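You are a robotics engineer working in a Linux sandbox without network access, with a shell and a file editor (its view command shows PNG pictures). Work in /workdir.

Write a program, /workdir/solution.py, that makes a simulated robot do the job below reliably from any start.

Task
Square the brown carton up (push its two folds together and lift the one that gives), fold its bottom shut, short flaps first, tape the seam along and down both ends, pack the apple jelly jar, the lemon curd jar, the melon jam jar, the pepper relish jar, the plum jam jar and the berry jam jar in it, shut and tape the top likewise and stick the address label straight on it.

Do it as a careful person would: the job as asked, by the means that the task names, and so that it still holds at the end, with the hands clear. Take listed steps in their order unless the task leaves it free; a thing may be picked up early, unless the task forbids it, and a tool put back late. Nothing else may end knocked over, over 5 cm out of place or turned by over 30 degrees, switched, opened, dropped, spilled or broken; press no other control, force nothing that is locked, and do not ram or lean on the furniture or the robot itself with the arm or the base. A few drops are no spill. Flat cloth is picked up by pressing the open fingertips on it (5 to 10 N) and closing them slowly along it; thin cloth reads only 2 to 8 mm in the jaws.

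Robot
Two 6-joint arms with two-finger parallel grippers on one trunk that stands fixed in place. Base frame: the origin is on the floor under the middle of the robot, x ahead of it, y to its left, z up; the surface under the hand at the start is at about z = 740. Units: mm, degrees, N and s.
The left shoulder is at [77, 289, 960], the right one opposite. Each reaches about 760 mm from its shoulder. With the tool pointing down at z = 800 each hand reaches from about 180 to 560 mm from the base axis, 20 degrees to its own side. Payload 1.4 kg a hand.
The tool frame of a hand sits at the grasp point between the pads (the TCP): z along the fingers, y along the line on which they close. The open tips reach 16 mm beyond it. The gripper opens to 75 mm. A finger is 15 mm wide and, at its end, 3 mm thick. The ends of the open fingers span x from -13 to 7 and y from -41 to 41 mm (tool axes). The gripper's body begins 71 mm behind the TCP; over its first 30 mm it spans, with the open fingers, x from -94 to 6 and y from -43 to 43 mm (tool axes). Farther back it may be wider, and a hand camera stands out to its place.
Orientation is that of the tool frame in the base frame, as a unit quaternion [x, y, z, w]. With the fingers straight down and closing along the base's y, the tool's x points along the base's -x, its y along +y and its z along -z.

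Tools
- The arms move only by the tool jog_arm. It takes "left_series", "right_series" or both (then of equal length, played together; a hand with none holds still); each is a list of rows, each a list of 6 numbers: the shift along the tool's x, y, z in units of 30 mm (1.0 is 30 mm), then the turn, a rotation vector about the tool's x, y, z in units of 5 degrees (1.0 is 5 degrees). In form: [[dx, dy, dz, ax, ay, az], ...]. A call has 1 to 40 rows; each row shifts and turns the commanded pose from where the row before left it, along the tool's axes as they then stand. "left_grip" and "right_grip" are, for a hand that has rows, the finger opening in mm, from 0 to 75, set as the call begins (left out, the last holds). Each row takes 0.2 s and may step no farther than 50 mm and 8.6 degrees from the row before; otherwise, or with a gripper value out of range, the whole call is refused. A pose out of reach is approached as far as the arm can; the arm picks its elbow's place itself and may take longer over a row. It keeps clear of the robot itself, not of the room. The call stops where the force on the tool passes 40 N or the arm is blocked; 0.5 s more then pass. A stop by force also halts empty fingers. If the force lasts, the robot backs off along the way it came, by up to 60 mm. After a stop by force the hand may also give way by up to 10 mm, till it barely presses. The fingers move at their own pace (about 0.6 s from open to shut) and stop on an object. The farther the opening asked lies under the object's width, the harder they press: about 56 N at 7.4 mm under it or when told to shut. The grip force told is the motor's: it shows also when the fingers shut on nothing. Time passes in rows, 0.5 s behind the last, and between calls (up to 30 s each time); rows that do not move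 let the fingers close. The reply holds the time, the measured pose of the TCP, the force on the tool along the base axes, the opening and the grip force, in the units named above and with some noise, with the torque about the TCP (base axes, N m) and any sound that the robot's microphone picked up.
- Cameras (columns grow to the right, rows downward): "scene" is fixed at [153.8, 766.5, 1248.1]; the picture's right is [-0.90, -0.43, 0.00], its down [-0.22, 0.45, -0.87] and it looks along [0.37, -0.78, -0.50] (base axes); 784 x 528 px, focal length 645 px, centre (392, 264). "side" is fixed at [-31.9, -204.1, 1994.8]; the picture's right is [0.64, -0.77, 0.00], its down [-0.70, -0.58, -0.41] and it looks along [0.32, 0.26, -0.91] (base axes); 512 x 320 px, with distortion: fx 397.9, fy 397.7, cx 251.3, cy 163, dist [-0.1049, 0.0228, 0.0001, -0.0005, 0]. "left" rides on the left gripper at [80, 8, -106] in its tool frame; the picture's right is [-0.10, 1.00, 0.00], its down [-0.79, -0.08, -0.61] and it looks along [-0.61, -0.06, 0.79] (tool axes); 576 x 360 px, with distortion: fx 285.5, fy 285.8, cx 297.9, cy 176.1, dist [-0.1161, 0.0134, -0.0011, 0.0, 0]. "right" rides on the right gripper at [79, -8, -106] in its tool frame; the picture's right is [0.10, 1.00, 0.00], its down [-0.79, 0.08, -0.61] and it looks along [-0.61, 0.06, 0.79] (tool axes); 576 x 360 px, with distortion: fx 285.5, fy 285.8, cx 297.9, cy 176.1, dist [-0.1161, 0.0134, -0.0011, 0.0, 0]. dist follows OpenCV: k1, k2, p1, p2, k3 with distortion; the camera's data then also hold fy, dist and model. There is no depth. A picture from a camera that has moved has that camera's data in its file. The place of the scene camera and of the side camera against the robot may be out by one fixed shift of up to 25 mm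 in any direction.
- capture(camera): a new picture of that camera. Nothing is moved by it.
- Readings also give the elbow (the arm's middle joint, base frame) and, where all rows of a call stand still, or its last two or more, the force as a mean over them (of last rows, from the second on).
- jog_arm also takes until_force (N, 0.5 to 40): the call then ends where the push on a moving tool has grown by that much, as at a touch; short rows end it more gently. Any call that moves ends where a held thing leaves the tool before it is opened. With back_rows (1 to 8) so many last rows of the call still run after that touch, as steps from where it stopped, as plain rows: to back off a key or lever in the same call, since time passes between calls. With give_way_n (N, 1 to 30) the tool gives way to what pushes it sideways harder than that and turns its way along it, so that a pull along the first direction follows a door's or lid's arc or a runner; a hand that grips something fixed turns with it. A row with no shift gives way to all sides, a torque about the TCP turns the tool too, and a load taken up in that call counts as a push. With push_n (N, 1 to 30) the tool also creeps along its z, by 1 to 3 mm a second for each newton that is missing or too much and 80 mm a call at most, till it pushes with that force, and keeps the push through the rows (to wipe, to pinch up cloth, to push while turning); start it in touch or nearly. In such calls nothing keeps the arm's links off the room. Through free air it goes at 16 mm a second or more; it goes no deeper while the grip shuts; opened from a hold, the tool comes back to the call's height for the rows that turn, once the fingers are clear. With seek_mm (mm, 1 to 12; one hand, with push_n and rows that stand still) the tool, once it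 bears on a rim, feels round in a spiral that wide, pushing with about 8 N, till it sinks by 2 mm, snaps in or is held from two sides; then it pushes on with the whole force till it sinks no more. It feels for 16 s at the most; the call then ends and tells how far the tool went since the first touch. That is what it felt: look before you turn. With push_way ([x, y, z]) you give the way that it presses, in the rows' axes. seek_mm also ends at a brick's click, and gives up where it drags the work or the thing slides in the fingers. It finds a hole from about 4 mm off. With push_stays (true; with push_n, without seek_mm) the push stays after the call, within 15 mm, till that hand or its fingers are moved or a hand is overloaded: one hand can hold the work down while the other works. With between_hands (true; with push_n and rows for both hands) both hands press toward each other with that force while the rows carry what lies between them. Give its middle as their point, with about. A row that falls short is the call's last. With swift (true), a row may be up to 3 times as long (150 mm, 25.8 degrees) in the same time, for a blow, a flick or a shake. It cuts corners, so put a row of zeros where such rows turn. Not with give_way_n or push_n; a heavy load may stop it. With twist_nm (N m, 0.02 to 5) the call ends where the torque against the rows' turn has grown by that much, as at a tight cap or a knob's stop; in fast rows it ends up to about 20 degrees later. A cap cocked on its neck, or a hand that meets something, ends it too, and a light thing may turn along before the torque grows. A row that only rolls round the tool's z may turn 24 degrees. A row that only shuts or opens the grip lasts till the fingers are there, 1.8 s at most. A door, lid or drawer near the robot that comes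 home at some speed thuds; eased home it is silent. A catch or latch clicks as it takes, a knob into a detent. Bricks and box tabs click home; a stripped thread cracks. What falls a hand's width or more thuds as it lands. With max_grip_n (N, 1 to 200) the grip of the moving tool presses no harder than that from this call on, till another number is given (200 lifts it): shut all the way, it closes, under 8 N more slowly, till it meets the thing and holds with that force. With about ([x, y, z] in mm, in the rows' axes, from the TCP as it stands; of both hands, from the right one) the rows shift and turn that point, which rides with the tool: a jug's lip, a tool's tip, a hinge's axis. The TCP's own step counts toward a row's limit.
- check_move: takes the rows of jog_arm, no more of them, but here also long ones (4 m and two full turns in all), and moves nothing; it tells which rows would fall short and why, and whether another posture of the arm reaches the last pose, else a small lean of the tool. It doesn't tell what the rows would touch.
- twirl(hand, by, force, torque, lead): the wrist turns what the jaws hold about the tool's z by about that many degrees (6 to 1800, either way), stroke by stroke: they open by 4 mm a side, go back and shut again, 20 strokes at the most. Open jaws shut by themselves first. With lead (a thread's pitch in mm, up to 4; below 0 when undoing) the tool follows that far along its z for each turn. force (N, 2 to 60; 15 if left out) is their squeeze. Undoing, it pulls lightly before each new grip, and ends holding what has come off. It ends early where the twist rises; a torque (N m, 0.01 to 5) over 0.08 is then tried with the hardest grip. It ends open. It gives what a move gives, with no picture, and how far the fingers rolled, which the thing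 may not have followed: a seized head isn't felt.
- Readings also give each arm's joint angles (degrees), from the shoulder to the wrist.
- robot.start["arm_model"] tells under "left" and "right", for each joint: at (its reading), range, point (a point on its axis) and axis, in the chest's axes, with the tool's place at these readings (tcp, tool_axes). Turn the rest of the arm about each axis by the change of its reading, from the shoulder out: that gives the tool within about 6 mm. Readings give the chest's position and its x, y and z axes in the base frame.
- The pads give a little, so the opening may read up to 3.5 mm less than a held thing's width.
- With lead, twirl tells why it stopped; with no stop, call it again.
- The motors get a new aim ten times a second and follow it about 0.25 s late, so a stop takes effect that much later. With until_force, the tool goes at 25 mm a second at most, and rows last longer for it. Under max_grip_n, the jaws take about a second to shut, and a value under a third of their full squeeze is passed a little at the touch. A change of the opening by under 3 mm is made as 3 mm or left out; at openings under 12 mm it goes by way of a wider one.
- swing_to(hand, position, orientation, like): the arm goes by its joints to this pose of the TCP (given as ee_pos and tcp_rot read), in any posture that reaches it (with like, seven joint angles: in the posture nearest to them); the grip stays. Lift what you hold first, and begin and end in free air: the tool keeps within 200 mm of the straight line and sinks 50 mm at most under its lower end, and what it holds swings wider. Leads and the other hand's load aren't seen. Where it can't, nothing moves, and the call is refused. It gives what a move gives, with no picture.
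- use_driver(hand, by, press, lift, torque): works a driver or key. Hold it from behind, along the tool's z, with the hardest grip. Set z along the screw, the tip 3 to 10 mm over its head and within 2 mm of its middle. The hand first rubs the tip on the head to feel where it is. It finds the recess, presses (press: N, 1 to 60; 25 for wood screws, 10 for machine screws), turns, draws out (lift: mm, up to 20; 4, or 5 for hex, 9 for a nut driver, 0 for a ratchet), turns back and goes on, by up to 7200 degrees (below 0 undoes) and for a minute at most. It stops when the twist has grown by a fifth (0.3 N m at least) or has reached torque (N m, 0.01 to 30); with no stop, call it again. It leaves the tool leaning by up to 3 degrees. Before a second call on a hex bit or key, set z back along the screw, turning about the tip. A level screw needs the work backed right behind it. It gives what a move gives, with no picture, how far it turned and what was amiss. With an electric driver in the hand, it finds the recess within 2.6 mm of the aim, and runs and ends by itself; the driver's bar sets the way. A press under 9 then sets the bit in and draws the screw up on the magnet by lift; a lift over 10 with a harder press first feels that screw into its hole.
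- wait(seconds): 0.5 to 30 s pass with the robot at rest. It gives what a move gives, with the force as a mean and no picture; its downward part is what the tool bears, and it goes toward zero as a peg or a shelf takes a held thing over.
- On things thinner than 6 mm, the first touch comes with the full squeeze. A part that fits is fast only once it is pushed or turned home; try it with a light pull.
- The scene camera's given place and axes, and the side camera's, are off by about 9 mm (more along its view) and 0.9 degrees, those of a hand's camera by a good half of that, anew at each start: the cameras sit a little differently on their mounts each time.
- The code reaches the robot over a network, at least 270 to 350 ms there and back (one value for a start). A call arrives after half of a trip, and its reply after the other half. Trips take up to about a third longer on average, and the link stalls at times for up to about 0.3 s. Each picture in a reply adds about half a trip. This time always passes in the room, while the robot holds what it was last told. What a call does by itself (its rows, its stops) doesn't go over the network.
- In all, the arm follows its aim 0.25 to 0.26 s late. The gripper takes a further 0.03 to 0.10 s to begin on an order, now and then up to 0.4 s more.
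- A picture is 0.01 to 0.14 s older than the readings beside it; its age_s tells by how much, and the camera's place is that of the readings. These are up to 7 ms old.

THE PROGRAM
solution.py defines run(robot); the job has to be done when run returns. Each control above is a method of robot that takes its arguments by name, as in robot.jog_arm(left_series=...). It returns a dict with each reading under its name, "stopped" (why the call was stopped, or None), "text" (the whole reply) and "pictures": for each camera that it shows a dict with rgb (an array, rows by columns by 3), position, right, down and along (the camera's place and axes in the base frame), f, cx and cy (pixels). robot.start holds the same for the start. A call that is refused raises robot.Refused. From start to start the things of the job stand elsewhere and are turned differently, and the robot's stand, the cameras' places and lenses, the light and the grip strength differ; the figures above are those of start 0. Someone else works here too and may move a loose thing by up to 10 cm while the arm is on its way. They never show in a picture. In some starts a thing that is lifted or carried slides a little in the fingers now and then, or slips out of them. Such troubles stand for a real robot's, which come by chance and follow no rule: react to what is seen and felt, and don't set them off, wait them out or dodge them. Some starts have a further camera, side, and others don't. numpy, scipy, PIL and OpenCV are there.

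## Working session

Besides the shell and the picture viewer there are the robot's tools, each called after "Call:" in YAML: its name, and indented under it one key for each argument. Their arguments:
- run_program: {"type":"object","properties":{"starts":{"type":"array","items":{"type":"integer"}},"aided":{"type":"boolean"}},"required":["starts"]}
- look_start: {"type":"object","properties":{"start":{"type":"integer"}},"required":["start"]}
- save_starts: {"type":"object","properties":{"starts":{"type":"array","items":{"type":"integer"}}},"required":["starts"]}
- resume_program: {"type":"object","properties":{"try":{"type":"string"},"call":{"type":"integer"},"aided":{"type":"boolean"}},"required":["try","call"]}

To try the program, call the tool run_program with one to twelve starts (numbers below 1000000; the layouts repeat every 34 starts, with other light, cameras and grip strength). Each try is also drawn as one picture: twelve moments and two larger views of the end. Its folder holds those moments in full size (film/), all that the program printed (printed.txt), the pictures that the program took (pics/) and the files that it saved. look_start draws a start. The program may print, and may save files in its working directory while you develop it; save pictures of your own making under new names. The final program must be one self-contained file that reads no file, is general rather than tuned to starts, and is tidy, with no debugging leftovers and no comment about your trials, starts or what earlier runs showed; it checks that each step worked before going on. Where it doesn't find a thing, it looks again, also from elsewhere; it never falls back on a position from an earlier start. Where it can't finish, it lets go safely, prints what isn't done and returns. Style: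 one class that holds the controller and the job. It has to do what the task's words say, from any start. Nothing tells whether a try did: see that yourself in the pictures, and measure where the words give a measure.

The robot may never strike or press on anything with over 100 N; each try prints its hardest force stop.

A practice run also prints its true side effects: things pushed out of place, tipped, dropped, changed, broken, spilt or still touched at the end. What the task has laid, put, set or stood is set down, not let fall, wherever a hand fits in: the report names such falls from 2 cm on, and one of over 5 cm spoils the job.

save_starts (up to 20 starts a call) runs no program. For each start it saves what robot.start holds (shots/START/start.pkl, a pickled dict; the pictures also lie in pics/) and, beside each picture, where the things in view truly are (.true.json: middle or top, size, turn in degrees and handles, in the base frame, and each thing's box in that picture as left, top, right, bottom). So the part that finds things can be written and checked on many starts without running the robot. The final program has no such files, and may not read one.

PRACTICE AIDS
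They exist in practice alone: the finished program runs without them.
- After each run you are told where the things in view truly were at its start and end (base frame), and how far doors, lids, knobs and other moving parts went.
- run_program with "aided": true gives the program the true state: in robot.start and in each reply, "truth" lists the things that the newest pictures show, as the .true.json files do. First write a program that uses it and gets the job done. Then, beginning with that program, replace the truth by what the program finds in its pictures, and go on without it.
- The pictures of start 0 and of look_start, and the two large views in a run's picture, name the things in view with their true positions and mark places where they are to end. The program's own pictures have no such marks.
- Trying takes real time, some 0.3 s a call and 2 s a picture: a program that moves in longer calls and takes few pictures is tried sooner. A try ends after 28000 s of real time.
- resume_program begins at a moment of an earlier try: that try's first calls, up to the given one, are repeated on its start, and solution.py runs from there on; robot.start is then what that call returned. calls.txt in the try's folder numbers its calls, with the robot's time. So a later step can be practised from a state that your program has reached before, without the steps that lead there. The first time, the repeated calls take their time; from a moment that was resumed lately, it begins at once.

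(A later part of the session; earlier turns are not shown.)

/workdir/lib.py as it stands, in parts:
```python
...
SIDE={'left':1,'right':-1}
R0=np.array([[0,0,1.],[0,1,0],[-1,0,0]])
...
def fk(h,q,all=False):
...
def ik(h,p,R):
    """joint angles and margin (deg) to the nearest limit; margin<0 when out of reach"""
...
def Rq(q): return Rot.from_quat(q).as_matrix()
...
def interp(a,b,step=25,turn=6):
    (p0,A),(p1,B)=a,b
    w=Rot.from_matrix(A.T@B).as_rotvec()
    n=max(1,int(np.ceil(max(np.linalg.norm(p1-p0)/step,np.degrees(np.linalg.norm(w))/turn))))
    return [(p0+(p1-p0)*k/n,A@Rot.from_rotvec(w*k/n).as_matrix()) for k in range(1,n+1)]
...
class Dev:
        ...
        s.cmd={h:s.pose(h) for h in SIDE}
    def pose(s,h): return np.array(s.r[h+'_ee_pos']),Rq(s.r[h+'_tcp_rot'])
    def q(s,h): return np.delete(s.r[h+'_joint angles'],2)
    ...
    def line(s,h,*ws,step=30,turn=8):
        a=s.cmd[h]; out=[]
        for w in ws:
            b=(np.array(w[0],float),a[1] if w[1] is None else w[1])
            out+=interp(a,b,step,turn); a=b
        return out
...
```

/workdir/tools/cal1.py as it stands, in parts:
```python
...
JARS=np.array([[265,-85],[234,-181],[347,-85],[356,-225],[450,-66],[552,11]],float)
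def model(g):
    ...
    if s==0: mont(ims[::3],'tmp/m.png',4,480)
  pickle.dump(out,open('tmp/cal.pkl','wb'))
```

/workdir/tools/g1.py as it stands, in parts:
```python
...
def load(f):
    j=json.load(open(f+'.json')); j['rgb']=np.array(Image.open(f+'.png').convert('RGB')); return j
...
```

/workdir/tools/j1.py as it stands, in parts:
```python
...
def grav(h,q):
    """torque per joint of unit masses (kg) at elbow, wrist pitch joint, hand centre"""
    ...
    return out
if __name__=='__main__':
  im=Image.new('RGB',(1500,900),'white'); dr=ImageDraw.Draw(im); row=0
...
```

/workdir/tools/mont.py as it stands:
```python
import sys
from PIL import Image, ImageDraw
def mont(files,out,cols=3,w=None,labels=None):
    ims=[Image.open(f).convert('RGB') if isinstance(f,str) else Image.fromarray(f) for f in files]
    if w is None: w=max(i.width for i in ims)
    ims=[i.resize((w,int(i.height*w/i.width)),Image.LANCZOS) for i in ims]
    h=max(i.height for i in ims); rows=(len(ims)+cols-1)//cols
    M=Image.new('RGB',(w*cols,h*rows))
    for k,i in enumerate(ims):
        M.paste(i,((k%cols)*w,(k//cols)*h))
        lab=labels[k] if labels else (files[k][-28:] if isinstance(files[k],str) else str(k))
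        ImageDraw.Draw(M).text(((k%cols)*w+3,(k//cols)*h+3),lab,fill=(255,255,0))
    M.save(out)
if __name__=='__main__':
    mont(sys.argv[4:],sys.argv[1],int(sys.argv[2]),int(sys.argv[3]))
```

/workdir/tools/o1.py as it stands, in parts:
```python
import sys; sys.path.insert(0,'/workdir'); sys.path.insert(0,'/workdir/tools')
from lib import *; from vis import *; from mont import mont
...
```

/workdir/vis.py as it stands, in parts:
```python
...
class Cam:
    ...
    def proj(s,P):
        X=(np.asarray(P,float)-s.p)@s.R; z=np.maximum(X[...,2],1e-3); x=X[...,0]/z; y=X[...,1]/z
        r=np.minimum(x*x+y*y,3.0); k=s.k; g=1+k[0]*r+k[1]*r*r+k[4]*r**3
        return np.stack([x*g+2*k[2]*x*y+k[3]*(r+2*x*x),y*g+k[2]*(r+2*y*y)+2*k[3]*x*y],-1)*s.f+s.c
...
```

View /workdir/tmp/m.png

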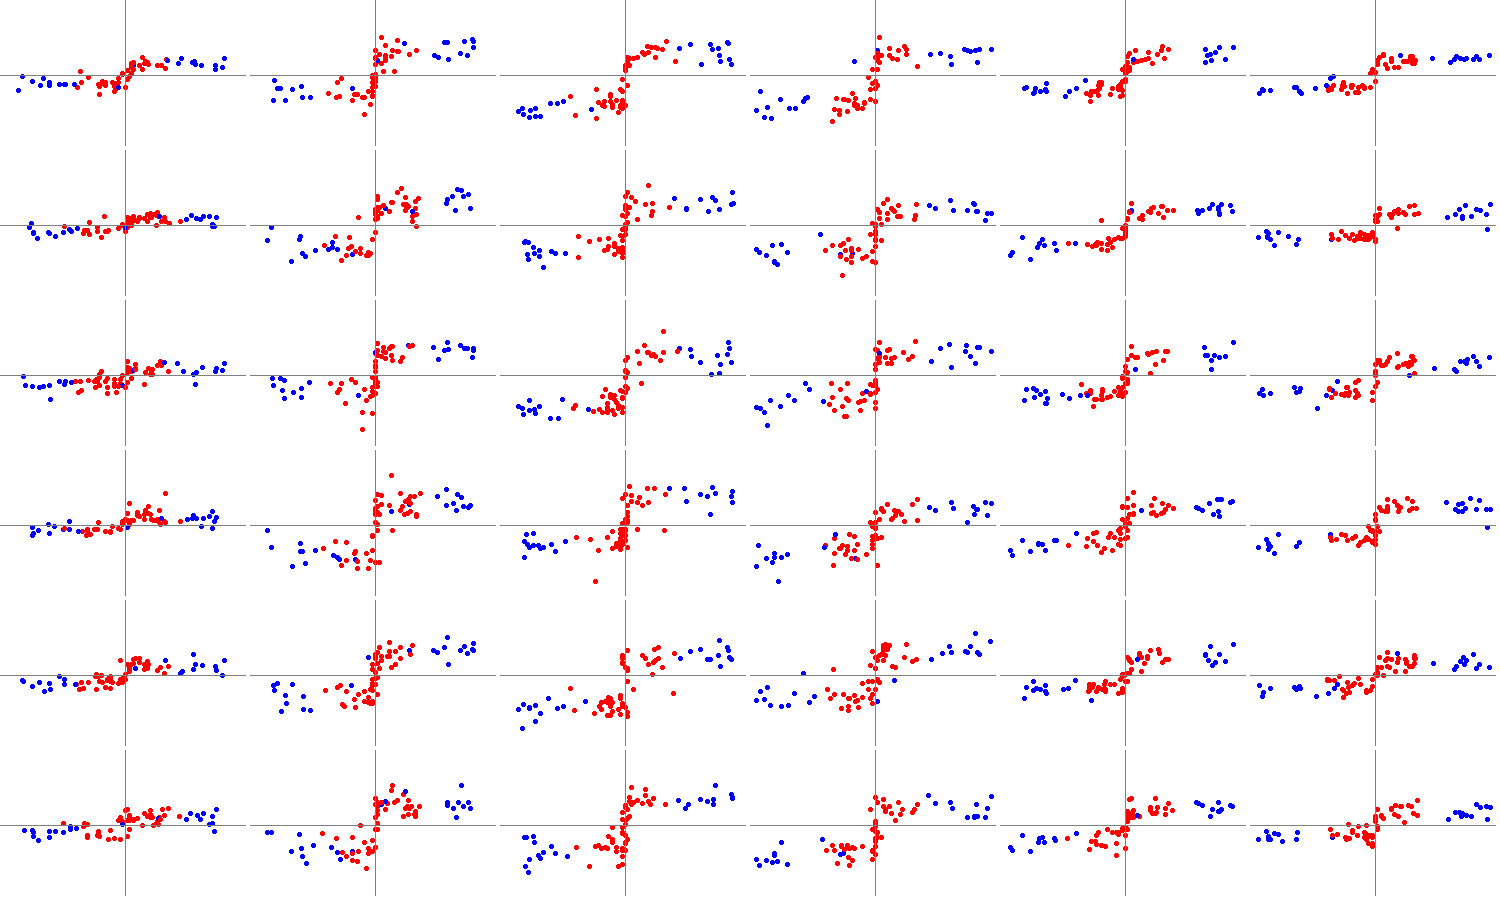

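```bash
cd /workdir
cat > tools/cal2.py <<'E'
import sys; sys.path.insert(0,'/workdir'); sys.path.insert(0,'/workdir/tools')
from cal1 import *
from j1 import grav
np.set_printoptions(precision=2)
D=pickle.load(open('tmp/cal.pkl','rb'))
J=np.c_[JARS,np.full(6,783.)]
for e in D:
    h=e['h']; e['pose']=(np.array(e['r'][h+'_ee_pos']),Rq(e['r'][h+'_tcp_rot'])); e['q']=ik(h,*e['pose'])[0]; e['c']=Cam(e['pic'])
    cm=e['cmd'][h] if isinstance(e['cmd'],dict) else e['cmd']; e['s']=np.clip((ik(h,*cm)[0]-e['q'])/[.35,.9,1,1,.65,.6],-1,1); e['g']=grav(h,e['q'])
    p,R=e['pose']; e['m']=(R.T@(e['c'].p-p),R.T@e['c'].R)
def camof(e,x):
    import copy
    q=e['q']+x[:6]+x[12:18]*e['g']+x[18:24]*e['s']+x[24:30]*np.sign(e['g'])*(abs(e['g'])>.15)
    p,R=fk(e['h'],q); p=p+x[30:33]; B=Rot.from_rotvec(np.radians(x[33:36])).as_matrix(); o=np.array([60,300*SIDE[e['h']],960]); p=o+B@(p-o); R=B@R
    c=copy.copy(e['c']); c.p=p+R@(e['m'][0]+x[6:9]); c.R=R@Rot.from_rotvec(np.radians(x[9:12])).as_matrix()@e['m'][1]; return c
def fit(E,sig,g=G):
    P,N=model(g); use=sig>0
    def res(y,sep=False):
        x=np.zeros(36); x[use]=y; o=[]
        for e in E:
            c=camof(e,x); ed,n,ok=e['ed']; o+=[((c.proj(P[ok])-ed)*n).sum(1)*.5]+[c.proj(J[k])-u for k,u in e['pr']]
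        o=np.concatenate(o); return o if sep else np.r_[o,y/sig[use]*.7]
    o=least_squares(res,np.zeros(use.sum()),loss='soft_l1',f_scale=.5); x=np.zeros(36); x[use]=o.x
    return x,np.median(abs(res(o.x,True))),np.sqrt(np.mean(np.minimum(res(o.x,True)**2,4)))
if __name__=='__main__':
  base=np.r_[[2]*6,[4]*3,[.7]*3,np.zeros(24)]
  def w(**k):
    s=base.copy()
    if 'f' in k: s[12:18]=[0,.2,.2,1,1,0]
    if 'b' in k: s[18:24]=.5
    if 'o' in k: s[30:36]=[5,5,5,.5,.5,.5]
    return s
  for s in (0,34,68):
    for h in SIDE:
        E=[e for e in D if e['s'] is not None and e['h']==h and e['pic'] and D.index(e)//28==(0,34,68).index(s)] if 0 else [e for i,e in enumerate(D) if i//28==(0,34,68).index(s) and e['h']==h]
        for nm,sg in (('off',w()),('flex',w(f=1)),('fl+back',w(f=1,b=1))):
            x,m,r=fit(E,sg); print(s,h,nm,round(m,2),round(r,2),x[:6],x[6:12],x[13:17],x[18:24] if 'b' in nm else '')
E
time python3 tools/cal2.py
```

```text
0 left off 0.42 0.83 [-1.04 -0.12  0.89  0.34 -0.03 -2.38] [-5.92  1.91 -5.94  0.04  0.55  0.05] [0. 0. 0. 0.] 
0 left flex 0.37 0.76 [-1.    0.38  1.58  1.94 -0.02 -2.27] [-2.69  1.91  0.83  0.06  0.14  0.06] [-0.03 -0.49  1.25  0.33] 
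0 left fl+back 0.3 0.71 [-1.12  1.84  0.06  2.09  0.01 -2.3 ] [-0.38  3.76 -0.92  0.48 -0.13  0.01] [-0.09 -0.32  0.62 -0.9 ] [-0.34 -0.51 -0.53 -0.34 -0.33 -0.21]
0 right off 0.31 0.62 [ 0.03  0.22  0.62 -1.19  0.36 -2.1 ] [ 2.92 -1.34 -0.21 -0.25  0.11 -0.14] [0. 0. 0. 0.] 
0 right flex 0.3 0.61 [ 0.05  0.16  0.96 -0.87  0.33 -2.1 ] [ 3.32 -1.34  1.41 -0.22  0.11 -0.09] [-0.   -0.13  0.35  0.75] 
0 right fl+back 0.25 0.52 [ 0.01 -0.17  0.51 -0.59  0.35 -2.14] [ 4.27 -0.8   2.54 -0.21  0.09 -0.1 ] [ 0.03 -0.09  0.32  1.07] [-0.19 -0.03  0.03 -0.01 -0.05  0.04]
34 left off 0.39 0.75 [-1.03 -0.48  1.08  0.35 -0.08 -3.01] [-14.41  -1.42   4.24  -0.36   0.76   0.14] [0. 0. 0. 0.] 
34 left flex 0.35 0.68 [-1.   -0.1   1.34  1.87 -0.04 -3.  ] [-11.26  -1.47  10.79  -0.29   0.36   0.1 ] [-0.02 -0.39  1.27  0.19] 
34 left fl+back 0.27 0.64 [-1.15  0.41  0.41  2.32 -0.13 -3.12] [-9.65 -0.24 11.57 -0.07  0.19  0.08] [-0.01 -0.35  1.36 -0.38] [-0.19 -0.1  -0.09 -0.13 -0.2  -0.07]
34 right off 0.24 0.43 [ 0.11 -0.02  0.89 -1.3   0.29 -1.74] [-4.26  0.03 -1.3  -0.19 -0.83 -0.25] [0. 0. 0. 0.] 
34 right flex 0.23 0.41 [ 0.09 -0.19  1.54 -1.15  0.23 -1.68] [-4.15  0.01 -0.23 -0.14 -0.82 -0.27] [ 0.01 -0.16  0.41 -0.1 ] 
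34 right fl+back 0.15 0.31 [ 0.09 -0.41  0.16 -0.86  0.24 -1.82] [-3.77 -0.36  0.88 -0.29 -0.86 -0.16] [0.03 0.05 0.52 0.04] [-0.15 -0.03  0.01 -0.02 -0.08 -0.06]
68 left off 0.37 0.75 [-0.89 -0.14  0.74  0.58 -0.2  -2.23] [  7.3   -2.5  -13.73  -0.18   0.12   0.17] [0. 0. 0. 0.] 
68 left flex 0.34 0.69 [-0.83  0.39  1.86  2.15 -0.18 -2.03] [10.26 -2.35 -7.18 -0.17 -0.25  0.25] [-0.04 -0.56  1.18  0.53] 
68 left fl+back 0.25 0.6 [-0.91  1.84  0.68  1.75 -0.22 -2.11] [ 11.26  -0.9  -10.94   0.13  -0.45   0.16] [-0.12 -0.34  0.18 -1.84] [-0.36 -0.5  -0.5  -0.2  -0.33 -0.18]
68 right off 0.31 0.49 [ 0.23  0.13  0.65 -1.03  0.39 -2.06] [-3.06  1.3  -0.24 -0.22  0.26 -0.23] [0. 0. 0. 0.] 
68 right flex 0.26 0.47 [ 0.2  -0.04  0.1  -0.8   0.29 -2.02] [-2.78  1.29  1.39 -0.17  0.26 -0.25] [0.01 0.04 0.62 0.51] 
68 right fl+back 0.19 0.38 [ 0.09 -0.01 -0.83 -0.53  0.24 -2.16] [-1.34  1.21  1.67 -0.27  0.12 -0.23] [ 0.02  0.16  0.54 -0.12] [-0.2  -0.05 -0.01 -0.02 -0.14 -0.07]
real	0m20.500s
user	0m38.083s
sys	0m0.299s
```

```bash
cd /workdir; cat > tools/cal3.py <<'E'
from cal2 import *
import cal2
st=pickle.load(open('shots/0/start.pkl','rb')); MOUNT={}
for h in SIDE:
    c=Cam(st['pictures'][h]); p=np.array(st[h+'_ee_pos']); R=Rq(st[h+'_tcp_rot']); MOUNT[h]=(R.T@(c.p-p),R.T@c.R); print(h,MOUNT[h][0],MOUNT[h][1].round(4).tolist())
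for s in (1,2,3,9):
    st=pickle.load(open(f'shots/{s}/start.pkl','rb'))
    for h in SIDE:
        c=Cam(st['pictures'][h]); p=np.array(st[h+'_ee_pos']); R=Rq(st[h+'_tcp_rot']); print(s,h,R.T@(c.p-p),rv(MOUNT[h][1].T@R.T@c.R),c.f,c.c,c.k[:2])
for i,e in enumerate(D):
    h=e['h']; m=MOUNT[h]; R=e['c'].R@m[1].T; p=e['c'].p-R@m[0]; q=ik(h,p,R)[0]
    if i<5: print(q-e['q'], e['pic']['age_s'])
    e['q']=q; e['m']=m
    cm=e['cmd'][h] if isinstance(e['cmd'],dict) else e['cmd']; e['s']=np.clip((ik(h,*cm)[0]-e['q'])/[.35,.9,1,1,.65,.6]*2,-1,1)
base=np.r_[[2]*6,[6]*3,[.7]*3,np.zeros(24)]
def w(**k):
    s=base.copy()
    if 'f' in k: s[12:18]=[0,.2,.2,1,1,0]
    if 'b' in k: s[18:24]=.3
    if 'o' in k: s[30:36]=[5,5,5,.5,.5,.5]
    return s
if __name__=='__main__':
  for s in (0,1):
    for h in SIDE:
        E=[e for i,e in enumerate(D) if i//28==s and e['h']==h]
        for nm,sg in (('off',w()),('flex',w(f=1)),('fl+back',w(f=1,b=1)),('all',w(f=1,b=1,o=1))):
            x,m,r=fit(E,sg); print(s,h,nm,round(m,2),round(r,2),x[:6],x[6:12],x[13:17],x[18:24] if x[18] else '',x[30:] if x[30] else '')
E
cd tools; cd ..; time PYTHONPATH=tools python3 tools/cal3.py
```

```text
Traceback (most recent call last):
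  File "/workdir/tools/cal3.py", line 1, in <module>
    from cal2 import *
  File "/workdir/tools/cal2.py", line 2, in <module>
    from cal1 import *
  File "/workdir/tools/cal1.py", line 2, in <module>
    from lib import *; from vis import *
                       ^^^^^^^^^^^^^^^^^
  File "/workdir/vis.py", line 1, in <module>
    import numpy as np, cv2
ModuleNotFoundError: No module named 'cv2'

real	0m0.647s
user	0m0.740s
sys	0m0.092s
```

```bash
cd /workdir; echo $PYTHONPATH; time python3 tools/cal3.py
```

```text
left [  79.39    7.42 -106.02] [[-0.0977, -0.7881, -0.6078], [0.9952, -0.0773, -0.0598], [0.0001, -0.6107, 0.7919]]
right [  80.09   -7.63 -105.8 ] [[0.0956, -0.788, -0.6082], [0.9954, 0.0761, 0.0579], [0.0006, -0.611, 0.7916]]
1 left [  79.82    8.17 -105.85] [-0.13  0.16 -0.1 ] [285.5 285.8] [297.9 176.1] [-0.12  0.01]
1 right [  79.3    -7.75 -105.83] [-0.14  0.2  -0.13] [285.5 285.8] [297.9 176.1] [-0.12  0.01]
2 left [  79.92    7.59 -105.8 ] [-0.19 -0.01 -0.12] [285.5 285.8] [297.9 176.1] [-0.12  0.01]
2 right [  79.59   -7.4  -105.58] [-0.11  0.17 -0.18] [285.5 285.8] [297.9 176.1] [-0.12  0.01]
3 left [  79.48    7.17 -105.6 ] [-0.2  -0.06 -0.02] [285.5 285.8] [297.9 176.1] [-0.12  0.01]
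3 right [  79.73   -7.68 -105.8 ] [-0.07  0.01 -0.17] [285.5 285.8] [297.9 176.1] [-0.12  0.01]
9 left [  79.45    7.39 -105.35] [-0.11 -0.09 -0.11] [285.5 285.8] [297.9 176.1] [-0.12  0.01]
9 right [  79.8    -7.45 -105.62] [-0.07  0.09 -0.14] [285.5 285.8] [297.9 176.1] [-0.12  0.01]
[ 0.02  0.05 -0.07  0.05 -0.07  0.03] 0.07
[-0.06 -0.1   0.1  -0.01 -0.02 -0.04] 0.09
[ 0.02 -0.08  0.05  0.02 -0.02  0.01] 0.071
[-0.02  0.15 -0.14  0.07 -0.11 -0.07] 0.081
[-0.05 -0.01 -0.04  0.06 -0.11 -0.11] 0.073
0 left off 0.41 0.83 [-1.04 -0.11  0.9   0.34 -0.02 -2.32] [-6.    2.05 -6.04  0.05  0.56  0.09] [0. 0. 0. 0.]  
0 left flex 0.37 0.76 [-0.99  0.37  1.61  1.94 -0.01 -2.23] [-2.74  2.01  0.84  0.07  0.15  0.09] [-0.03 -0.49  1.26  0.36]  
0 left fl+back 0.28 0.7 [-1.08  1.71 -0.31  1.96  0.03 -2.26] [-0.79  3.5  -1.02  0.44 -0.12  0.07] [-0.1  -0.21  0.54 -1.48] [-0.24 -0.48 -0.48 -0.23 -0.25 -0.15] 
0 left all 0.22 0.54 [ 0.38  0.26  0.28  0.16 -0.11 -0.98] [ 2.01 -1.37  0.99 -0.18 -0.45  0.15] [0.   0.28 0.07 0.2 ] [-0.1  -0.41 -0.35 -0.13 -0.1  -0.11] [13.83  6.39 10.82 -0.3   0.13 -0.02]
0 right off 0.31 0.62 [ 0.03  0.22  0.62 -1.19  0.36 -2.13] [ 2.93 -1.28 -0.21 -0.25  0.11 -0.12] [0. 0. 0. 0.]  
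0 right flex 0.3 0.61 [ 0.05  0.16  0.97 -0.86  0.33 -2.08] [ 3.32 -1.38  1.43 -0.23  0.11 -0.11] [-0.   -0.13  0.35  0.76]  
0 right fl+back 0.27 0.54 [ 0.02 -0.22  0.49 -0.63  0.38 -2.1 ] [ 4.06 -1.3   2.4  -0.27  0.11 -0.12] [ 0.04 -0.08  0.42  1.37] [-0.13 -0.03  0.03 -0.01 -0.02  0.03] 
0 right all 0.24 0.52 [ 0.09 -1.74  2.22 -1.06  0.27 -1.9 ] [ 5.42 -2.01  5.11 -0.41 -0.01 -0.09] [ 0.1  -0.14  0.63  2.83] [-0.12 -0.04  0.05  0.01 -0.03  0.01] [ 3.12  4.6   3.81 -0.24 -0.23  0.01]
1 left off 0.39 0.75 [-1.03 -0.49  1.08  0.35 -0.09 -2.96] [-14.42  -1.37   4.3   -0.37   0.76   0.2 ] [0. 0. 0. 0.]  
1 left flex 0.35 0.68 [-1.   -0.11  1.33  1.87 -0.04 -2.9 ] [-11.29  -1.28  10.8   -0.29   0.36   0.2 ] [-0.01 -0.39  1.28  0.22]  
1 left fl+back 0.26 0.61 [-0.8   1.1  -0.12  2.25  0.14 -2.81] [-9.27  0.8  10.52  0.1   0.05  0.13] [-0.08 -0.24  0.78 -0.73] [-0.1  -0.29 -0.29 -0.19 -0.13  0.08] 
1 left all 0.16 0.46 [ 0.78 -0.3   0.61  0.77 -0.03 -1.3 ] [-7.5  -2.72 12.01 -0.31 -0.15  0.19] [0.05 0.16 0.85 1.08] [ 0.06 -0.33 -0.23 -0.07 -0.06  0.06] [13.14  6.05  8.7  -0.21 -0.3  -0.04]
1 right off 0.24 0.43 [ 0.11 -0.02  0.89 -1.3   0.29 -1.85] [-4.26  0.26 -1.3  -0.19 -0.83 -0.15] [0. 0. 0. 0.]  
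1 right flex 0.23 0.41 [ 0.09 -0.22  1.55 -1.15  0.23 -1.81] [-4.16  0.28 -0.16 -0.13 -0.81 -0.15] [ 0.01 -0.17  0.42 -0.09]  
1 right fl+back 0.14 0.31 [ 0.11 -0.4   0.43 -0.79  0.26 -1.83] [-3.64 -0.25  1.02 -0.27 -0.84 -0.13] [ 0.03 -0.01  0.5  -0.15] [-0.13 -0.01  0.01 -0.02 -0.1  -0.05] 
1 right all 0.13 0.29 [ 0.05 -1.23  1.48 -0.81  0.26 -1.85] [-2.92 -0.56  1.08 -0.32 -0.91 -0.12] [ 0.07 -0.08  0.42  0.6 ] [-0.13 -0.02  0.   -0.03 -0.1  -0.05] [ 1.37  3.37 -0.1   0.01 -0.07  0.  ]
real	0m21.753s
user	0m39.027s
sys	0m0.148s
```

```bash
mkdir -p /workdir/src; cd /workdir; cat > src/10_geometry.py <<'E'
"""Erect a flat carton, tape its bottom, pack six jars in it, tape its top and label it."""
from collections import namedtuple

import cv2
import numpy as np
from scipy import ndimage
from scipy.optimize import least_squares
from scipy.spatial.transform import Rotation

# ---------------------------------------------------------------- the robot (mm, degrees, N)

HANDS = ("left", "right")
SIDE = {"left": 1, "right": -1}
LOW = np.array([-148.0, -88, 2, -88, 2, -118])
HIGH = np.array([173.0, 118, 175, 88, 178, 118])
UPPER_ARM, WRIST_LINK = 264.0, 74.0
FOREARM = np.array([245.0, 0, 60])
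HAND_OFFSET = np.array([44.0, 0, 166.3])
FLANGE = np.array([[0.0, 0, 1], [0, 1, 0], [-1, 0, 0]])
GIVE = np.degrees(1 / np.array([80.0, 80, 80, 10, 10, 10]))  # servo give, degrees per N m
FLEX = 0.17 * GIVE  # give of the links, which the motors do not read
FRICTION = np.array([0.35, 0.9, 1.0, 1.0, 0.65, 0.6])  # how far a joint rests short of its aim
PLAY = np.array([0.12, 0.2, 0.2, 0.1, 0.1, 0.08])  # how far a link trails its motor
LINK_MASS = (1.4, 1.0, 0.45, 0.4, 0.7)
TIP = np.array([-3.0, 0, 16])
DOWN = np.diag([-1.0, 1, -1])
X, Y, Z = np.eye(3)
NONE = np.zeros(3)

# A point of a path: the TCP's pose, and the force that the hand exerts at a point of the tool.
Way = namedtuple("Way", "p R force at", defaults=(NONE, TIP))


def vec(*values):
    return np.array(values, float)


def unit(v):
    v = np.asarray(v, float)
    return v / np.linalg.norm(v, axis=-1, keepdims=True)


def cross(a, b):
    return np.array([a[1] * b[2] - a[2] * b[1], a[2] * b[0] - a[0] * b[2], a[0] * b[1] - a[1] * b[0]])


def cos(angle):
    return np.cos(np.radians(angle))


def sin(angle):
    return np.sin(np.radians(angle))


def atan(y, x):
    return np.degrees(np.arctan2(y, x))


def wrap(angle, period=360):
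    return (angle + period / 2) % period - period / 2


def rx(angle):
    c, s = cos(angle), sin(angle)
    return np.array([[1, 0, 0], [0, c, -s], [0, s, c]])


def ry(angle):
    c, s = cos(angle), sin(angle)
    return np.array([[c, 0, s], [0, 1, 0], [-s, 0, c]])


def rz(angle):
    c, s = cos(angle), sin(angle)
    return np.array([[c, -s, 0], [s, c, 0], [0, 0, 1]])


def turn(rotation_vector):
    return cv2.Rodrigues(np.radians(np.asarray(rotation_vector, float)))[0]


def turn_of(R):
    return np.degrees(Rotation.from_matrix(R).as_rotvec())


def frame(z, y):
    """The axes whose z is given and whose y is as near as may be to the given one."""
    z = unit(z)
    y = unit(y - z * (z @ y))
    return np.column_stack([cross(y, z), y, z])


def place(point, R, force=NONE, at=TIP):
    """The way point that brings the tool's point `at` to `point`."""
    at = np.asarray(at, float)
    return Way(np.asarray(point, float) - R @ at, R, np.asarray(force, float), at)


def blend(a, b, t):
    """Between two way points, with the second one's tool point on a straight line."""
    R = a.R @ turn(turn_of(a.R.T @ b.R) * t)
    point = (1 - t) * (a.p + a.R @ b.at) + t * (b.p + b.R @ b.at)
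    return place(point, R, (1 - t) * a.force + t * b.force, b.at)


def shoulder(hand):
    return vec(60, 300 * SIDE[hand], 960)


def chain(hand, q):
    """The TCP's pose, and a point on each joint's axis with that axis."""
    s = SIDE[hand]
    R1 = rz(-s * q[0])
    p2 = shoulder(hand) + 20 * R1[:, 0]
    p3 = p2 + UPPER_ARM * (R1 @ ry(q[1]))[:, 2]
    p4 = p3 + R1 @ ry(q[1] + q[2] - 90) @ FOREARM
    R4 = R1 @ ry(q[1] + q[2] + q[3] - 90)
    p5 = p4 + WRIST_LINK * R4[:, 0]
    R5 = R4 @ rz(s * (q[4] - 90))
    R = R5 @ rx(-s * q[5]) @ FLANGE
    points = np.array([shoulder(hand), p2, p3, p4, p5, p5])
    axes = np.array([-s * Z, R1[:, 1], R1[:, 1], R1[:, 1], s * R4[:, 2], -s * R5[:, 0]])
    return p5 + R @ HAND_OFFSET, R, points, axes


def forward(hand, q):
    return chain(hand, q)[:2]


def inverse(hand, p, R):
    """Joint angles for a pose, and how many degrees are left to the nearest limit."""
    s = SIDE[hand]
    w = p - R @ HAND_OFFSET - shoulder(hand)
    azimuth = atan(w[1], w[0])
    R1 = rz(azimuth)
    z = R1.T @ R[:, 2]
    yaw = np.degrees(np.arcsin(np.clip(z[1], -1, 1)))
    pitch = wrap(atan(-z[2], z[0]) - 60) + 60
    out = np.hypot(w[0], w[1]) - 20 - WRIST_LINK * cos(pitch)
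    up = w[2] + WRIST_LINK * sin(pitch)
    a, b = UPPER_ARM, np.linalg.norm(FOREARM)
    beyond = np.hypot(out, up) - a - b
    d = np.clip(np.hypot(out, up), 20, a + b - 1e-6)
    q2 = atan(out, up) - np.degrees(np.arccos(np.clip((a * a + d * d - b * b) / (2 * a * d), -1, 1)))
    bend = 180 - np.degrees(np.arccos(np.clip((a * a + b * b - d * d) / (2 * a * b), -1, 1)))
    q3 = bend + atan(FOREARM[2], FOREARM[0])
    M = (R1 @ ry(pitch) @ rz(yaw)).T @ R @ FLANGE.T
    q = vec(-s * azimuth, q2, q3, pitch - q2 - q3 + 90, 90 + s * yaw, -s * atan(M[2, 1], M[1, 1]))
    stretch = (bend - 10) / 2 if beyond < 0 else -5 - beyond
    return q, min((q - LOW).min(), (HIGH - q).min(), stretch)


def torques(hand, q, force, at):
    """Joint torques (N m) with which the arm exerts a force at a point of its tool."""
    p, R, points, axes = chain(hand, q)
    return (np.cross(p + R @ at - points, force) * axes).sum(1) / 1000


def weight_torques(hand, q):
    """Joint torques (N m) that the arm's own weight puts on it."""
    _, R, points, axes = chain(hand, q)
    middles = (points[1:4] + points[2:5]) / 2
    centres = np.vstack([middles, points[4], points[4] + R @ vec(5, 0, 70)])
    arms = centres[None] - points[:, None]
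    moments = arms[..., 0] * axes[:, 1:2] - arms[..., 1] * axes[:, 0:1]
    return (np.triu(np.ones((6, 6)))[:, 1:] * moments) @ LINK_MASS * 9.81e-3


E
cat > src/40_motion.py <<'E'
class Packer:
    """The controller of both arms and the packing job."""

    class Failed(Exception):
        """A step that could not be done."""

    def __init__(self, robot):
        self.robot = robot
        self.reading = robot.start
        self.error = {h: np.zeros(len(ERROR_SPREAD)) for h in HANDS}
        self.load = {h: (0.0, NONE) for h in HANDS}
        self.sense = {h: np.zeros(6) for h in HANDS}
        self.trim = {h: np.zeros(6) for h in HANDS}
        self.aim, self.meant, self.way = {}, {}, {}
        for hand in HANDS:
            self.resync(hand)

    # ------------------------------------------------------------ where the hands are

    def joints(self, hand):
        R = Rotation.from_quat(self.reading[hand + "_tcp_rot"]).as_matrix()
        return inverse(hand, np.array(self.reading[hand + "_ee_pos"]), R)[0]

    def opening(self, hand):
        return self.reading[hand + "_opening"]

    def burden(self, hand, q, force=NONE, at=TIP):
        """Joint torques for what the hand carries and for the force that it exerts."""
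        weight, centre = self.load[hand]
        return torques(hand, q, weight * Z, centre) + torques(hand, q, force, at)

    def pose(self, hand):
        """The TCP's true pose, as far as it is known."""
        q, way = self.joints(hand), self.way.get(hand)
        effort = self.burden(hand, q, way.force, way.at) if way else np.zeros(6)
        return true_pose(hand, q - FLEX * effort, self.sense[hand], weight_torques(hand, q), self.error[hand])

    def point(self, hand, at=TIP):
        p, R = self.pose(hand)
        return p + R @ at

    def resync(self, hand):
        """After a call that fell short the arm's aim is where it stands."""
        self.aim[hand] = self.meant[hand] = self.joints(hand)
        self.trim[hand] = np.zeros(6)
        self.way.pop(hand, None)
        self.way[hand] = Way(*self.pose(hand))

    def solve(self, hand, way):
        """The joint readings at which the hand truly is at a way point, and their margin."""
        error = self.error[hand]
        q, margin = inverse(hand, way.p - error[BASE], way.R)
        q = q - error[OFFSET] - error[SAG] * weight_torques(hand, q)
        return q + FLEX * self.burden(hand, q, way.force, way.at), margin

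    # ------------------------------------------------------------ moving

    def aims_along(self, hand, ways):
        """Joint aims that make up for the arm's give and friction along a path."""
        aims = []
        for way in ways:
            q, _ = self.solve(hand, way)
            step = (q - self.meant[hand]) / 0.25
            self.sense[hand] = np.clip(self.sense[hand] + step, -1, 1)
            self.meant[hand], self.way[hand] = q, way
            lead = GIVE * self.burden(hand, q, way.force, way.at) + (FRICTION + PLAY) * self.sense[hand]
            aims.append(np.clip(q + lead + self.trim[hand], LOW + 0.5, HIGH - 0.5))
        return aims

    def rows(self, hand, start, aims):
        p, R = forward(hand, start)
        rows = []
        for q in aims:
            p1, R1 = forward(hand, q)
            rows.append(np.r_[R.T @ (p1 - p) / 30, turn_of(R.T @ R1) / 5])
            p, R = p1, R1
        return np.array(rows)

    def play(self, aims, grip=None, rest=1, **options):
        """Run series of joint aims; False where the robot stopped short."""
        series = {h: [self.aim[h]] for h in aims}
        for k in range(max(len(a) for a in aims.values()) + rest):
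            goal = {h: a[min(k, len(a) - 1)] for h, a in aims.items()}
            sizes = [self.rows(h, series[h][-1], [goal[h]])[0] for h in aims]
            count = 1 + int(max(max(np.linalg.norm(r[:3]) / 1.5, np.linalg.norm(r[3:]) / 1.6) for r in sizes))
            for h in aims:
                series[h] += list(np.linspace(series[h][-1], goal[h], count + 1)[1:])
        for first in range(1, len(series[next(iter(aims))]), 40):
            call = dict(options)
            for h in aims:
                part = series[h][first:first + 40]
                call[h + "_series"] = self.rows(h, self.aim[h], part).tolist()
                if grip and h in grip:
                    call[h + "_grip"] = float(grip[h])
                self.aim[h] = part[-1]
            self.reading = self.robot.jog_arm(**call)
            if self.reading["stopped"] or "out of reach" in self.reading["text"]:
                for h in aims:
                    self.resync(h)
                return False
        return True

    def move(self, paths, step=20, swing=5, **options):
        """Take one hand or both along straight pieces through way points, in step."""
        fine = {h: [self.way[h]] for h in paths}
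        for k in range(max(len(p) for p in paths.values())):
            legs = {h: (fine[h][-1], p[min(k, len(p) - 1)]) for h, p in paths.items()}
            count = 1 + int(max(max(np.linalg.norm(b.p - a.p) / step,
                                    np.linalg.norm(turn_of(a.R.T @ b.R)) / swing,
                                    np.linalg.norm(b.force - a.force) / 3) for a, b in legs.values()))
            for h, (a, b) in legs.items():
                fine[h] += [blend(a, b, (i + 1) / count) for i in range(count)]
        return self.play({h: self.aims_along(h, fine[h][1:]) for h in paths}, **options)

    def swing(self, goals, **options):
        """Take one hand or both to way points by their joints."""
        ends = {h: (inverse(h, *self.way[h][:2])[0], inverse(h, *w[:2])[0]) for h, w in goals.items()}
        count = 1 + int(max(np.abs(b - a) @ vec(1, 1, 1, 0.6, 0.6, 0.6) for a, b in ends.values()) / 8)
        ways = {h: [Way(*forward(h, q)) for q in np.linspace(a, b, count + 1)[1:-1]] + [goals[h]]
                for h, (a, b) in ends.items()}
        return self.play({h: self.aims_along(h, ways[h]) for h in goals}, **options)

    def settle(self, *hands, tries=2, within=1.5):
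        """Bring hands in free air the last millimetres to their way points."""
        for _ in range(tries):
            aims = {}
            for h in hands:
                way, q = self.way[h], self.joints(h)
                p, R = self.pose(h)
                if np.linalg.norm(p + R @ way.at - way.p - way.R @ way.at) < within:
                    continue
                short = np.clip(self.meant[h] + PLAY * self.sense[h] - q, -5, 5)
                short[np.abs(short) < 0.12] = 0
                sense = np.where(short == 0, self.sense[h], np.sign(short))
                self.trim[h] = np.clip(self.trim[h] + 0.4 * short, -3, 3)
                aims[h] = [self.aim[h] + short + 0.8 * FRICTION * (sense - self.sense[h])]
                self.sense[h] = sense
            if not aims:
                break
            self.play(aims, rest=2)

    def go(self, hand, *ways, grip=None, exact=False, **options):
        done = self.move({hand: ways}, grip=None if grip is None else {hand: grip},
                         rest=2 if exact else 1, **options)
        if done and exact:
            self.settle(hand)
        return done

    def grip(self, hand, opening, **options):
        self.play({hand: [self.aim[hand]]}, grip={hand: opening}, rest=3, **options)
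        return self.opening(hand)

    def shifted(self, hand, by, force=NONE):
        way = self.way[hand]
        return Way(way.p + by, way.R, np.asarray(force, float), way.at)

E
cat > src/20_model.py <<'E'
# What a start leaves unknown about an arm: its joints' zeros, their sag under the arm's weight,
# their play, the place of its foot, and how its camera sits.
OFFSET, SAG, SLACK, BASE, MOUNT = slice(0, 6), slice(6, 12), slice(12, 18), slice(18, 21), slice(21, 27)
ERROR_SPREAD = np.r_[[1.5] * 6, 0.01, 0.12, 0.15, 0.6, 0.6, 0.01, [0.15] * 6, [6.0] * 3, [7.0] * 3, [0.7] * 3]


def true_pose(hand, q, sense, weight, error):
    p, R = forward(hand, q + error[OFFSET] + error[SAG] * weight - (PLAY + error[SLACK]) * sense)
    return p + error[BASE], R


E
cat > build.sh <<'E'
#!/bin/bash
cd /workdir; cat src/*.py > packer.py
E
chmod +x build.sh; ./build.sh
cat > dev.py <<'E'
import sys,glob,pickle,os; sys.path.insert(0,'/workdir')
from packer import *
import packer
np.set_printoptions(precision=1,suppress=True,linewidth=200)
LOG=None
def log(*a):
    global LOG
    if LOG is None: LOG=open('log.txt','w')
    print(*a,file=LOG,flush=True)
def gunR(az,lam):
    m=rz(az)[:,0]; gx=-(Z*cos(lam)+m*sin(lam)); gy=-m*cos(lam)+Z*sin(lam)
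    return np.column_stack([gx,gy,cross(gx,gy)])
def gun_true(T,R0):
    t=T['red tape gun']; c=np.array(t['centre']); hd=np.array(t['handles'][0])-c
    def res(w):
        R=turn(w)@R0; a=t['yaw']
        return np.r_[R@[-93.8,-16.9,0]-hd,(np.degrees(np.arccos(R[2,2]))-t['tilt'])*1.5,(R[1,0]*cos(a)-R[0,0]*sin(a))*100,w/50]
    R=turn(least_squares(res,np.zeros(3),diff_step=None,x_scale=1).x)@R0
    return c+R@[141.5,-50.5,0],R
class Counter:
    def __init__(s,robot): s.r=robot; s.n=0
    def __getattr__(s,k):
        f=getattr(s.r,k)
        if k in('start','Refused'): return f
        def g(*a,**kw): s.n+=1; return f(*a,**kw)
        return g
class Dev(Packer):
    verbose=False
    def __init__(s,robot,state=None):
        robot=Counter(robot); s.T={}
        if state:
            s.__dict__.update(pickle.load(open('/workdir/runs/'+state+'.state','rb'))); robot.n=s.calls; s.robot=robot
            if 'left_ee_pos' in robot.start:
                log('resumed',state,'drift',[np.array(robot.start[h+'_ee_pos'])-s.reading[h+'_ee_pos'] for h in HANDS])
        else: super().__init__(robot)
    def mark(s,name):
        s.reading=s.robot.wait(seconds=0.5); s.calls=s.robot.n; s.reading={k:v for k,v in s.reading.items() if k not in('pictures','truth')}
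        pickle.dump({k:v for k,v in s.__dict__.items() if k!='robot'},open(name+'.state','wb')); log('MARK',name,'call',s.calls,'t',s.reading['clock'])
    def play(s,aims,**k):
        w={h:s.way[h] for h in aims}; ok=super().play(aims,**k)
        ex=[l for l in s.reading['text'].split('\n') if l and not l.startswith(('clock','left_','right_','chest','left joints','right joints'))]
        if s.verbose:
            for h in aims: log(f"  t={s.reading['clock']} {h[0]} at={s.point(h,w[h].at)} err={s.point(h,w[h].at)-w[h].p-w[h].R@w[h].at} F={np.array(s.reading[h+'_ft_force'])} op={s.opening(h)}")
        if ex or not ok: log('   !!',s.robot.n,s.reading['stopped'],ex)
        return ok
    def solve(s,h,w):
        q,m=super().solve(h,w)
        if m<0 and s.robot.n!=getattr(s,'_w',0): s._w=s.robot.n; log('   UNREACH',h,w.p,q,round(m))
        return q,m
    def cap(s,*cs):
        for c in cs:
            r=s.robot.capture(camera=c); s.pic=r['pictures'][c]
            for t in r.get('truth',[]): s.T[t['name']]=dict(t,fresh=True)
    def see(s,tag='',cams=('scene',)):
        for t in s.T.values(): t['fresh']=False
        s.cap(*cams); o=[]
        for k,t in sorted(s.T.items()):
            if not t['fresh']: continue
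            if 'carton' in k and 'leaflet' not in k:
                n=''.join(w[0] for w in k[13:].split())
                if 'now' in t: o.append(f"{n}={t['now']:.0f}")
                elif not n: o.append(f"root={t['centre']} yaw={t['yaw']} tilt={t['tilt']}")
                elif n!='i': o.append(str(t))
            elif not any(w in k for w in('jar','label','gun','leaflet')): o.append(str(t))
        log('T',tag,*o)
    def start0(s):
        s.error['left'][OFFSET]=[.38,.26,.28,.16,-.11,-.98]; s.error['left'][SAG]=[0,0,.28,.07,.2,0]; s.error['left'][BASE]=[13.8,6.4,10.8]
        s.error['right'][OFFSET]=[.03,.16,.97,-.86,.33,-2.1]; s.error['right'][SAG]=[0,0,-.13,.35,.76,0]
        for h in HANDS: s.resync(h)
E
python3 - <<'E'
import sys; sys.path.insert(0,'/workdir'); sys.path.insert(0,'/workdir/tools')
import packer as P, lib, numpy as np
from j1 import grav
q=np.array([20,30,80,50,70,40.])
for h in P.HANDS:
    print(P.forward(h,q)[0],lib.fk(h,q)[0],P.inverse(h,*P.forward(h,q)),P.weight_torques(h,q),grav(h,q))
E
```

```text
[451.05  68.86 942.4 ] [451.05  68.86 942.4 ] (array([20., 30., 80., 50., 70., 40.]), np.float64(28.119607444104368)) [ 0.    9.71  5.5   0.46  0.17 -0.02] [ 0.    9.71  5.5   0.46  0.17 -0.02]
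[451.05 -68.86 942.4 ] [451.05 -68.86 942.4 ] (array([20., 30., 80., 50., 70., 40.]), np.float64(28.119607444104368)) [ 0.    9.71  5.5   0.46  0.17 -0.02] [ 0.    9.71  5.5   0.46  0.17 -0.02]
```

```bash
cd /workdir; cat > solution.py <<'E'
import sys; sys.path.insert(0,'/workdir')
from dev import *
def run(robot):
    d=Dev(robot); d.start0(); d.verbose=True; L,R=HANDS; x=380
    O={L:rx(-18)@DOWN,R:rx(18)@DOWN}; y={L:335,R:-25}
    d.swing({h:place([x,y[h]+SIDE[h]*12,815],O[h]) for h in HANDS},grip={L:0,R:0}); d.settle(L,R)
    d.move({h:[place([x,y[h]+SIDE[h]*12,750],O[h])] for h in HANDS},step=12); d.settle(L,R)
    d.move({h:[place([x,y[h]+SIDE[h]*12,741],O[h],[0,0,-2])] for h in HANDS},step=5)
    d.move({h:[place([x,y[h]+SIDE[h]*2,741],O[h],[0,-SIDE[h]*5,-1])] for h in HANDS},step=4)
    def at(th,F,back=0):
        a=335-150*(1-cos(min(th,90))); c=a-210-150*cos(th); tl=18+np.interp(th,[40,100],[0,35])
        return {L:[place([x,a+3,742],rx(-tl)@DOWN,[0,-F,-3])],R:[place([x,c-3-back,741+148*sin(th)-np.interp(th,[60,90],[0,8])],rx(18+np.interp(th,[60,110],[0,20]))@DOWN,[0,F*(back==0),0])]}
    for F,th in ((12,0),(25,0),(25,12),(18,20),(10,35),(5,50)): d.move(at(th,F),step=6); (th>15) and d.see(th)
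    d.mark('open50')
    for th,wait in ((50,0),(70,0),(90,0),(90,20),(105,0),(118,0)):
        d.move(at(th,3),step=10); d.see(('at',th))
        if wait: robot.wait(seconds=wait); d.see('waited')
        w=d.way[R]; b=th-50
        d.move({R:[place(w.p+w.R@TIP+[0,-150*(cos(max(b,15))-cos(th))-20,-min(60,150*(sin(th)-sin(max(b,15))))],w.R)]},step=10); d.see('rel')
        d.move({R:[w]},step=10)
E
```

```text
(no output)
```

Call:
run_program:
  starts: [0]
  aided: true

```text
start 0: the program ran to its end; ended at 122 s after 48 calls; force stops 5, the hardest at 44 N; side effects: none; picture: runs/016_start0/film.png
truly, at the start (base frame, mm): brown carton middle [380.0, 230.0, 742.0], turned -90.0 degrees; apple jelly jar middle [265.0, -85.0, 761.0], turned -99.0 degrees; brown carton inside top [335.0, 230.0, 818.0], turned -90.0 degrees; lemon curd jar middle [234.0, -181.0, 761.0], turned -174.0 degrees; melon jam jar middle [347.0, -85.0, 761.0], turned -81.0 degrees; pepper relish jar middle [356.0, -225.0, 761.0], turned -9.0 degrees; plum jam jar middle [450.0, -66.0, 761.0], turned -143.0 degrees; berry jam jar middle [552.0, 11.0, 761.0], turned 52.0 degrees; address label middle [550.0, -160.0, 815.0], turned -90.0 degrees; brown carton back bottom flap middle [291.0, 80.0, 751.0], turned to 0.0 degrees (shut 90.0, open 0.0); brown carton back wall middle [380.0, 80.0, 751.0], turned to 178.0 degrees (shut 90.0, open 0.0); brown carton right bottom flap middle [295.0, 50.0, 744.0], turned to -0.0 degrees (shut 90.0, open 0.0); brown carton right wall middle [380.0, 50.0, 744.0], turned to 2.0 degrees (shut 90.0, open 0.0); brown carton front bottom flap middle [291.0, 230.0, 742.0], turned to 0.0 degrees (shut 90.0, open 0.0);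 brown carton back top flap middle [469.0, 80.0, 751.0], turned to 0.0 degrees (shut 90.0, open 0.0); brown carton left bottom flap middle [295.0, 260.0, 748.0], turned to 0.0 degrees (shut 90.0, open 0.0)
truly, at the end (base frame, mm): brown carton middle [387.0, 188.0, 742.0], turned -90.0 degrees; apple jelly jar middle [264.0, -89.0, 761.0], turned -99.0 degrees; brown carton inside top [343.0, 188.0, 818.0], turned -90.0 degrees; lemon curd jar middle [234.0, -181.0, 761.0], turned -174.0 degrees; melon jam jar middle [347.0, -92.0, 761.0], turned -79.0 degrees; pepper relish jar middle [356.0, -225.0, 761.0], turned -9.0 degrees; plum jam jar middle [453.0, -89.0, 761.0], turned -146.0 degrees; berry jam jar middle [552.0, 11.0, 761.0], turned 52.0 degrees; address label middle [550.0, -160.0, 815.0], turned -90.0 degrees; brown carton left wall middle [387.0, 218.0, 748.0], turned to 2.0 degrees (shut 90.0, open 0.0); brown carton left bottom flap middle [302.0, 218.0, 748.0], turned to 0.2 degrees (shut 90.0, open 0.0); brown carton left top flap middle [472.0, 218.0, 748.0], turned to 0.2 degrees (shut 90.0, open 0.0); brown carton front bottom flap middle [298.0, 188.0, 742.0], turned to 0.0 degrees (shut 90.0, open 0.0); brown carton back wall middle [387.0, 38.0, 751.0], turned to 178.0 degrees (shut 90.0, open 0.0); brown carton front top flap middle [476.0, 188.0, 742.0], turned to 0.0 degrees (shut 90.0, open 0.0); red tape gun middle [404.0, 452.0, 769.0], turned 5.0 degrees
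truly, parts that move: brown carton back bottom flap turns from 90 (shut) to 0 (open) degrees: 0 at the start, 0 to 0 on the way, 0 at the end; brown carton back wall turns from 90 (shut) to 0 (open) degrees: 178 at the start, 178 to 178 on the way, 178 at the end; brown carton right bottom flap turns from 90 (shut) to 0 (open) degrees: -0 at the start, -0 to -0 on the way, 0 at the end; brown carton right wall turns from 90 (shut) to 0 (open) degrees: 2 at the start, 2 to 2.1 on the way, 2 at the end; brown carton front bottom flap turns from 90 (shut) to 0 (open) degrees: 0 at the start, 0 to 0 on the way, 0 at the end; brown carton back top flap turns from 90 (shut) to 0 (open) degrees: 0 at the start, 0 to 0 on the way, 0 at the end; brown carton left bottom flap turns from 90 (shut) to 0 (open) degrees: 0 at the start, 0 to 0.2 on the way, 0.2 at the end; brown carton left wall turns from 90 (shut) to 0 (open) degrees: 2 at the start, 2 to 2.1 on the way, 2 at the end
```

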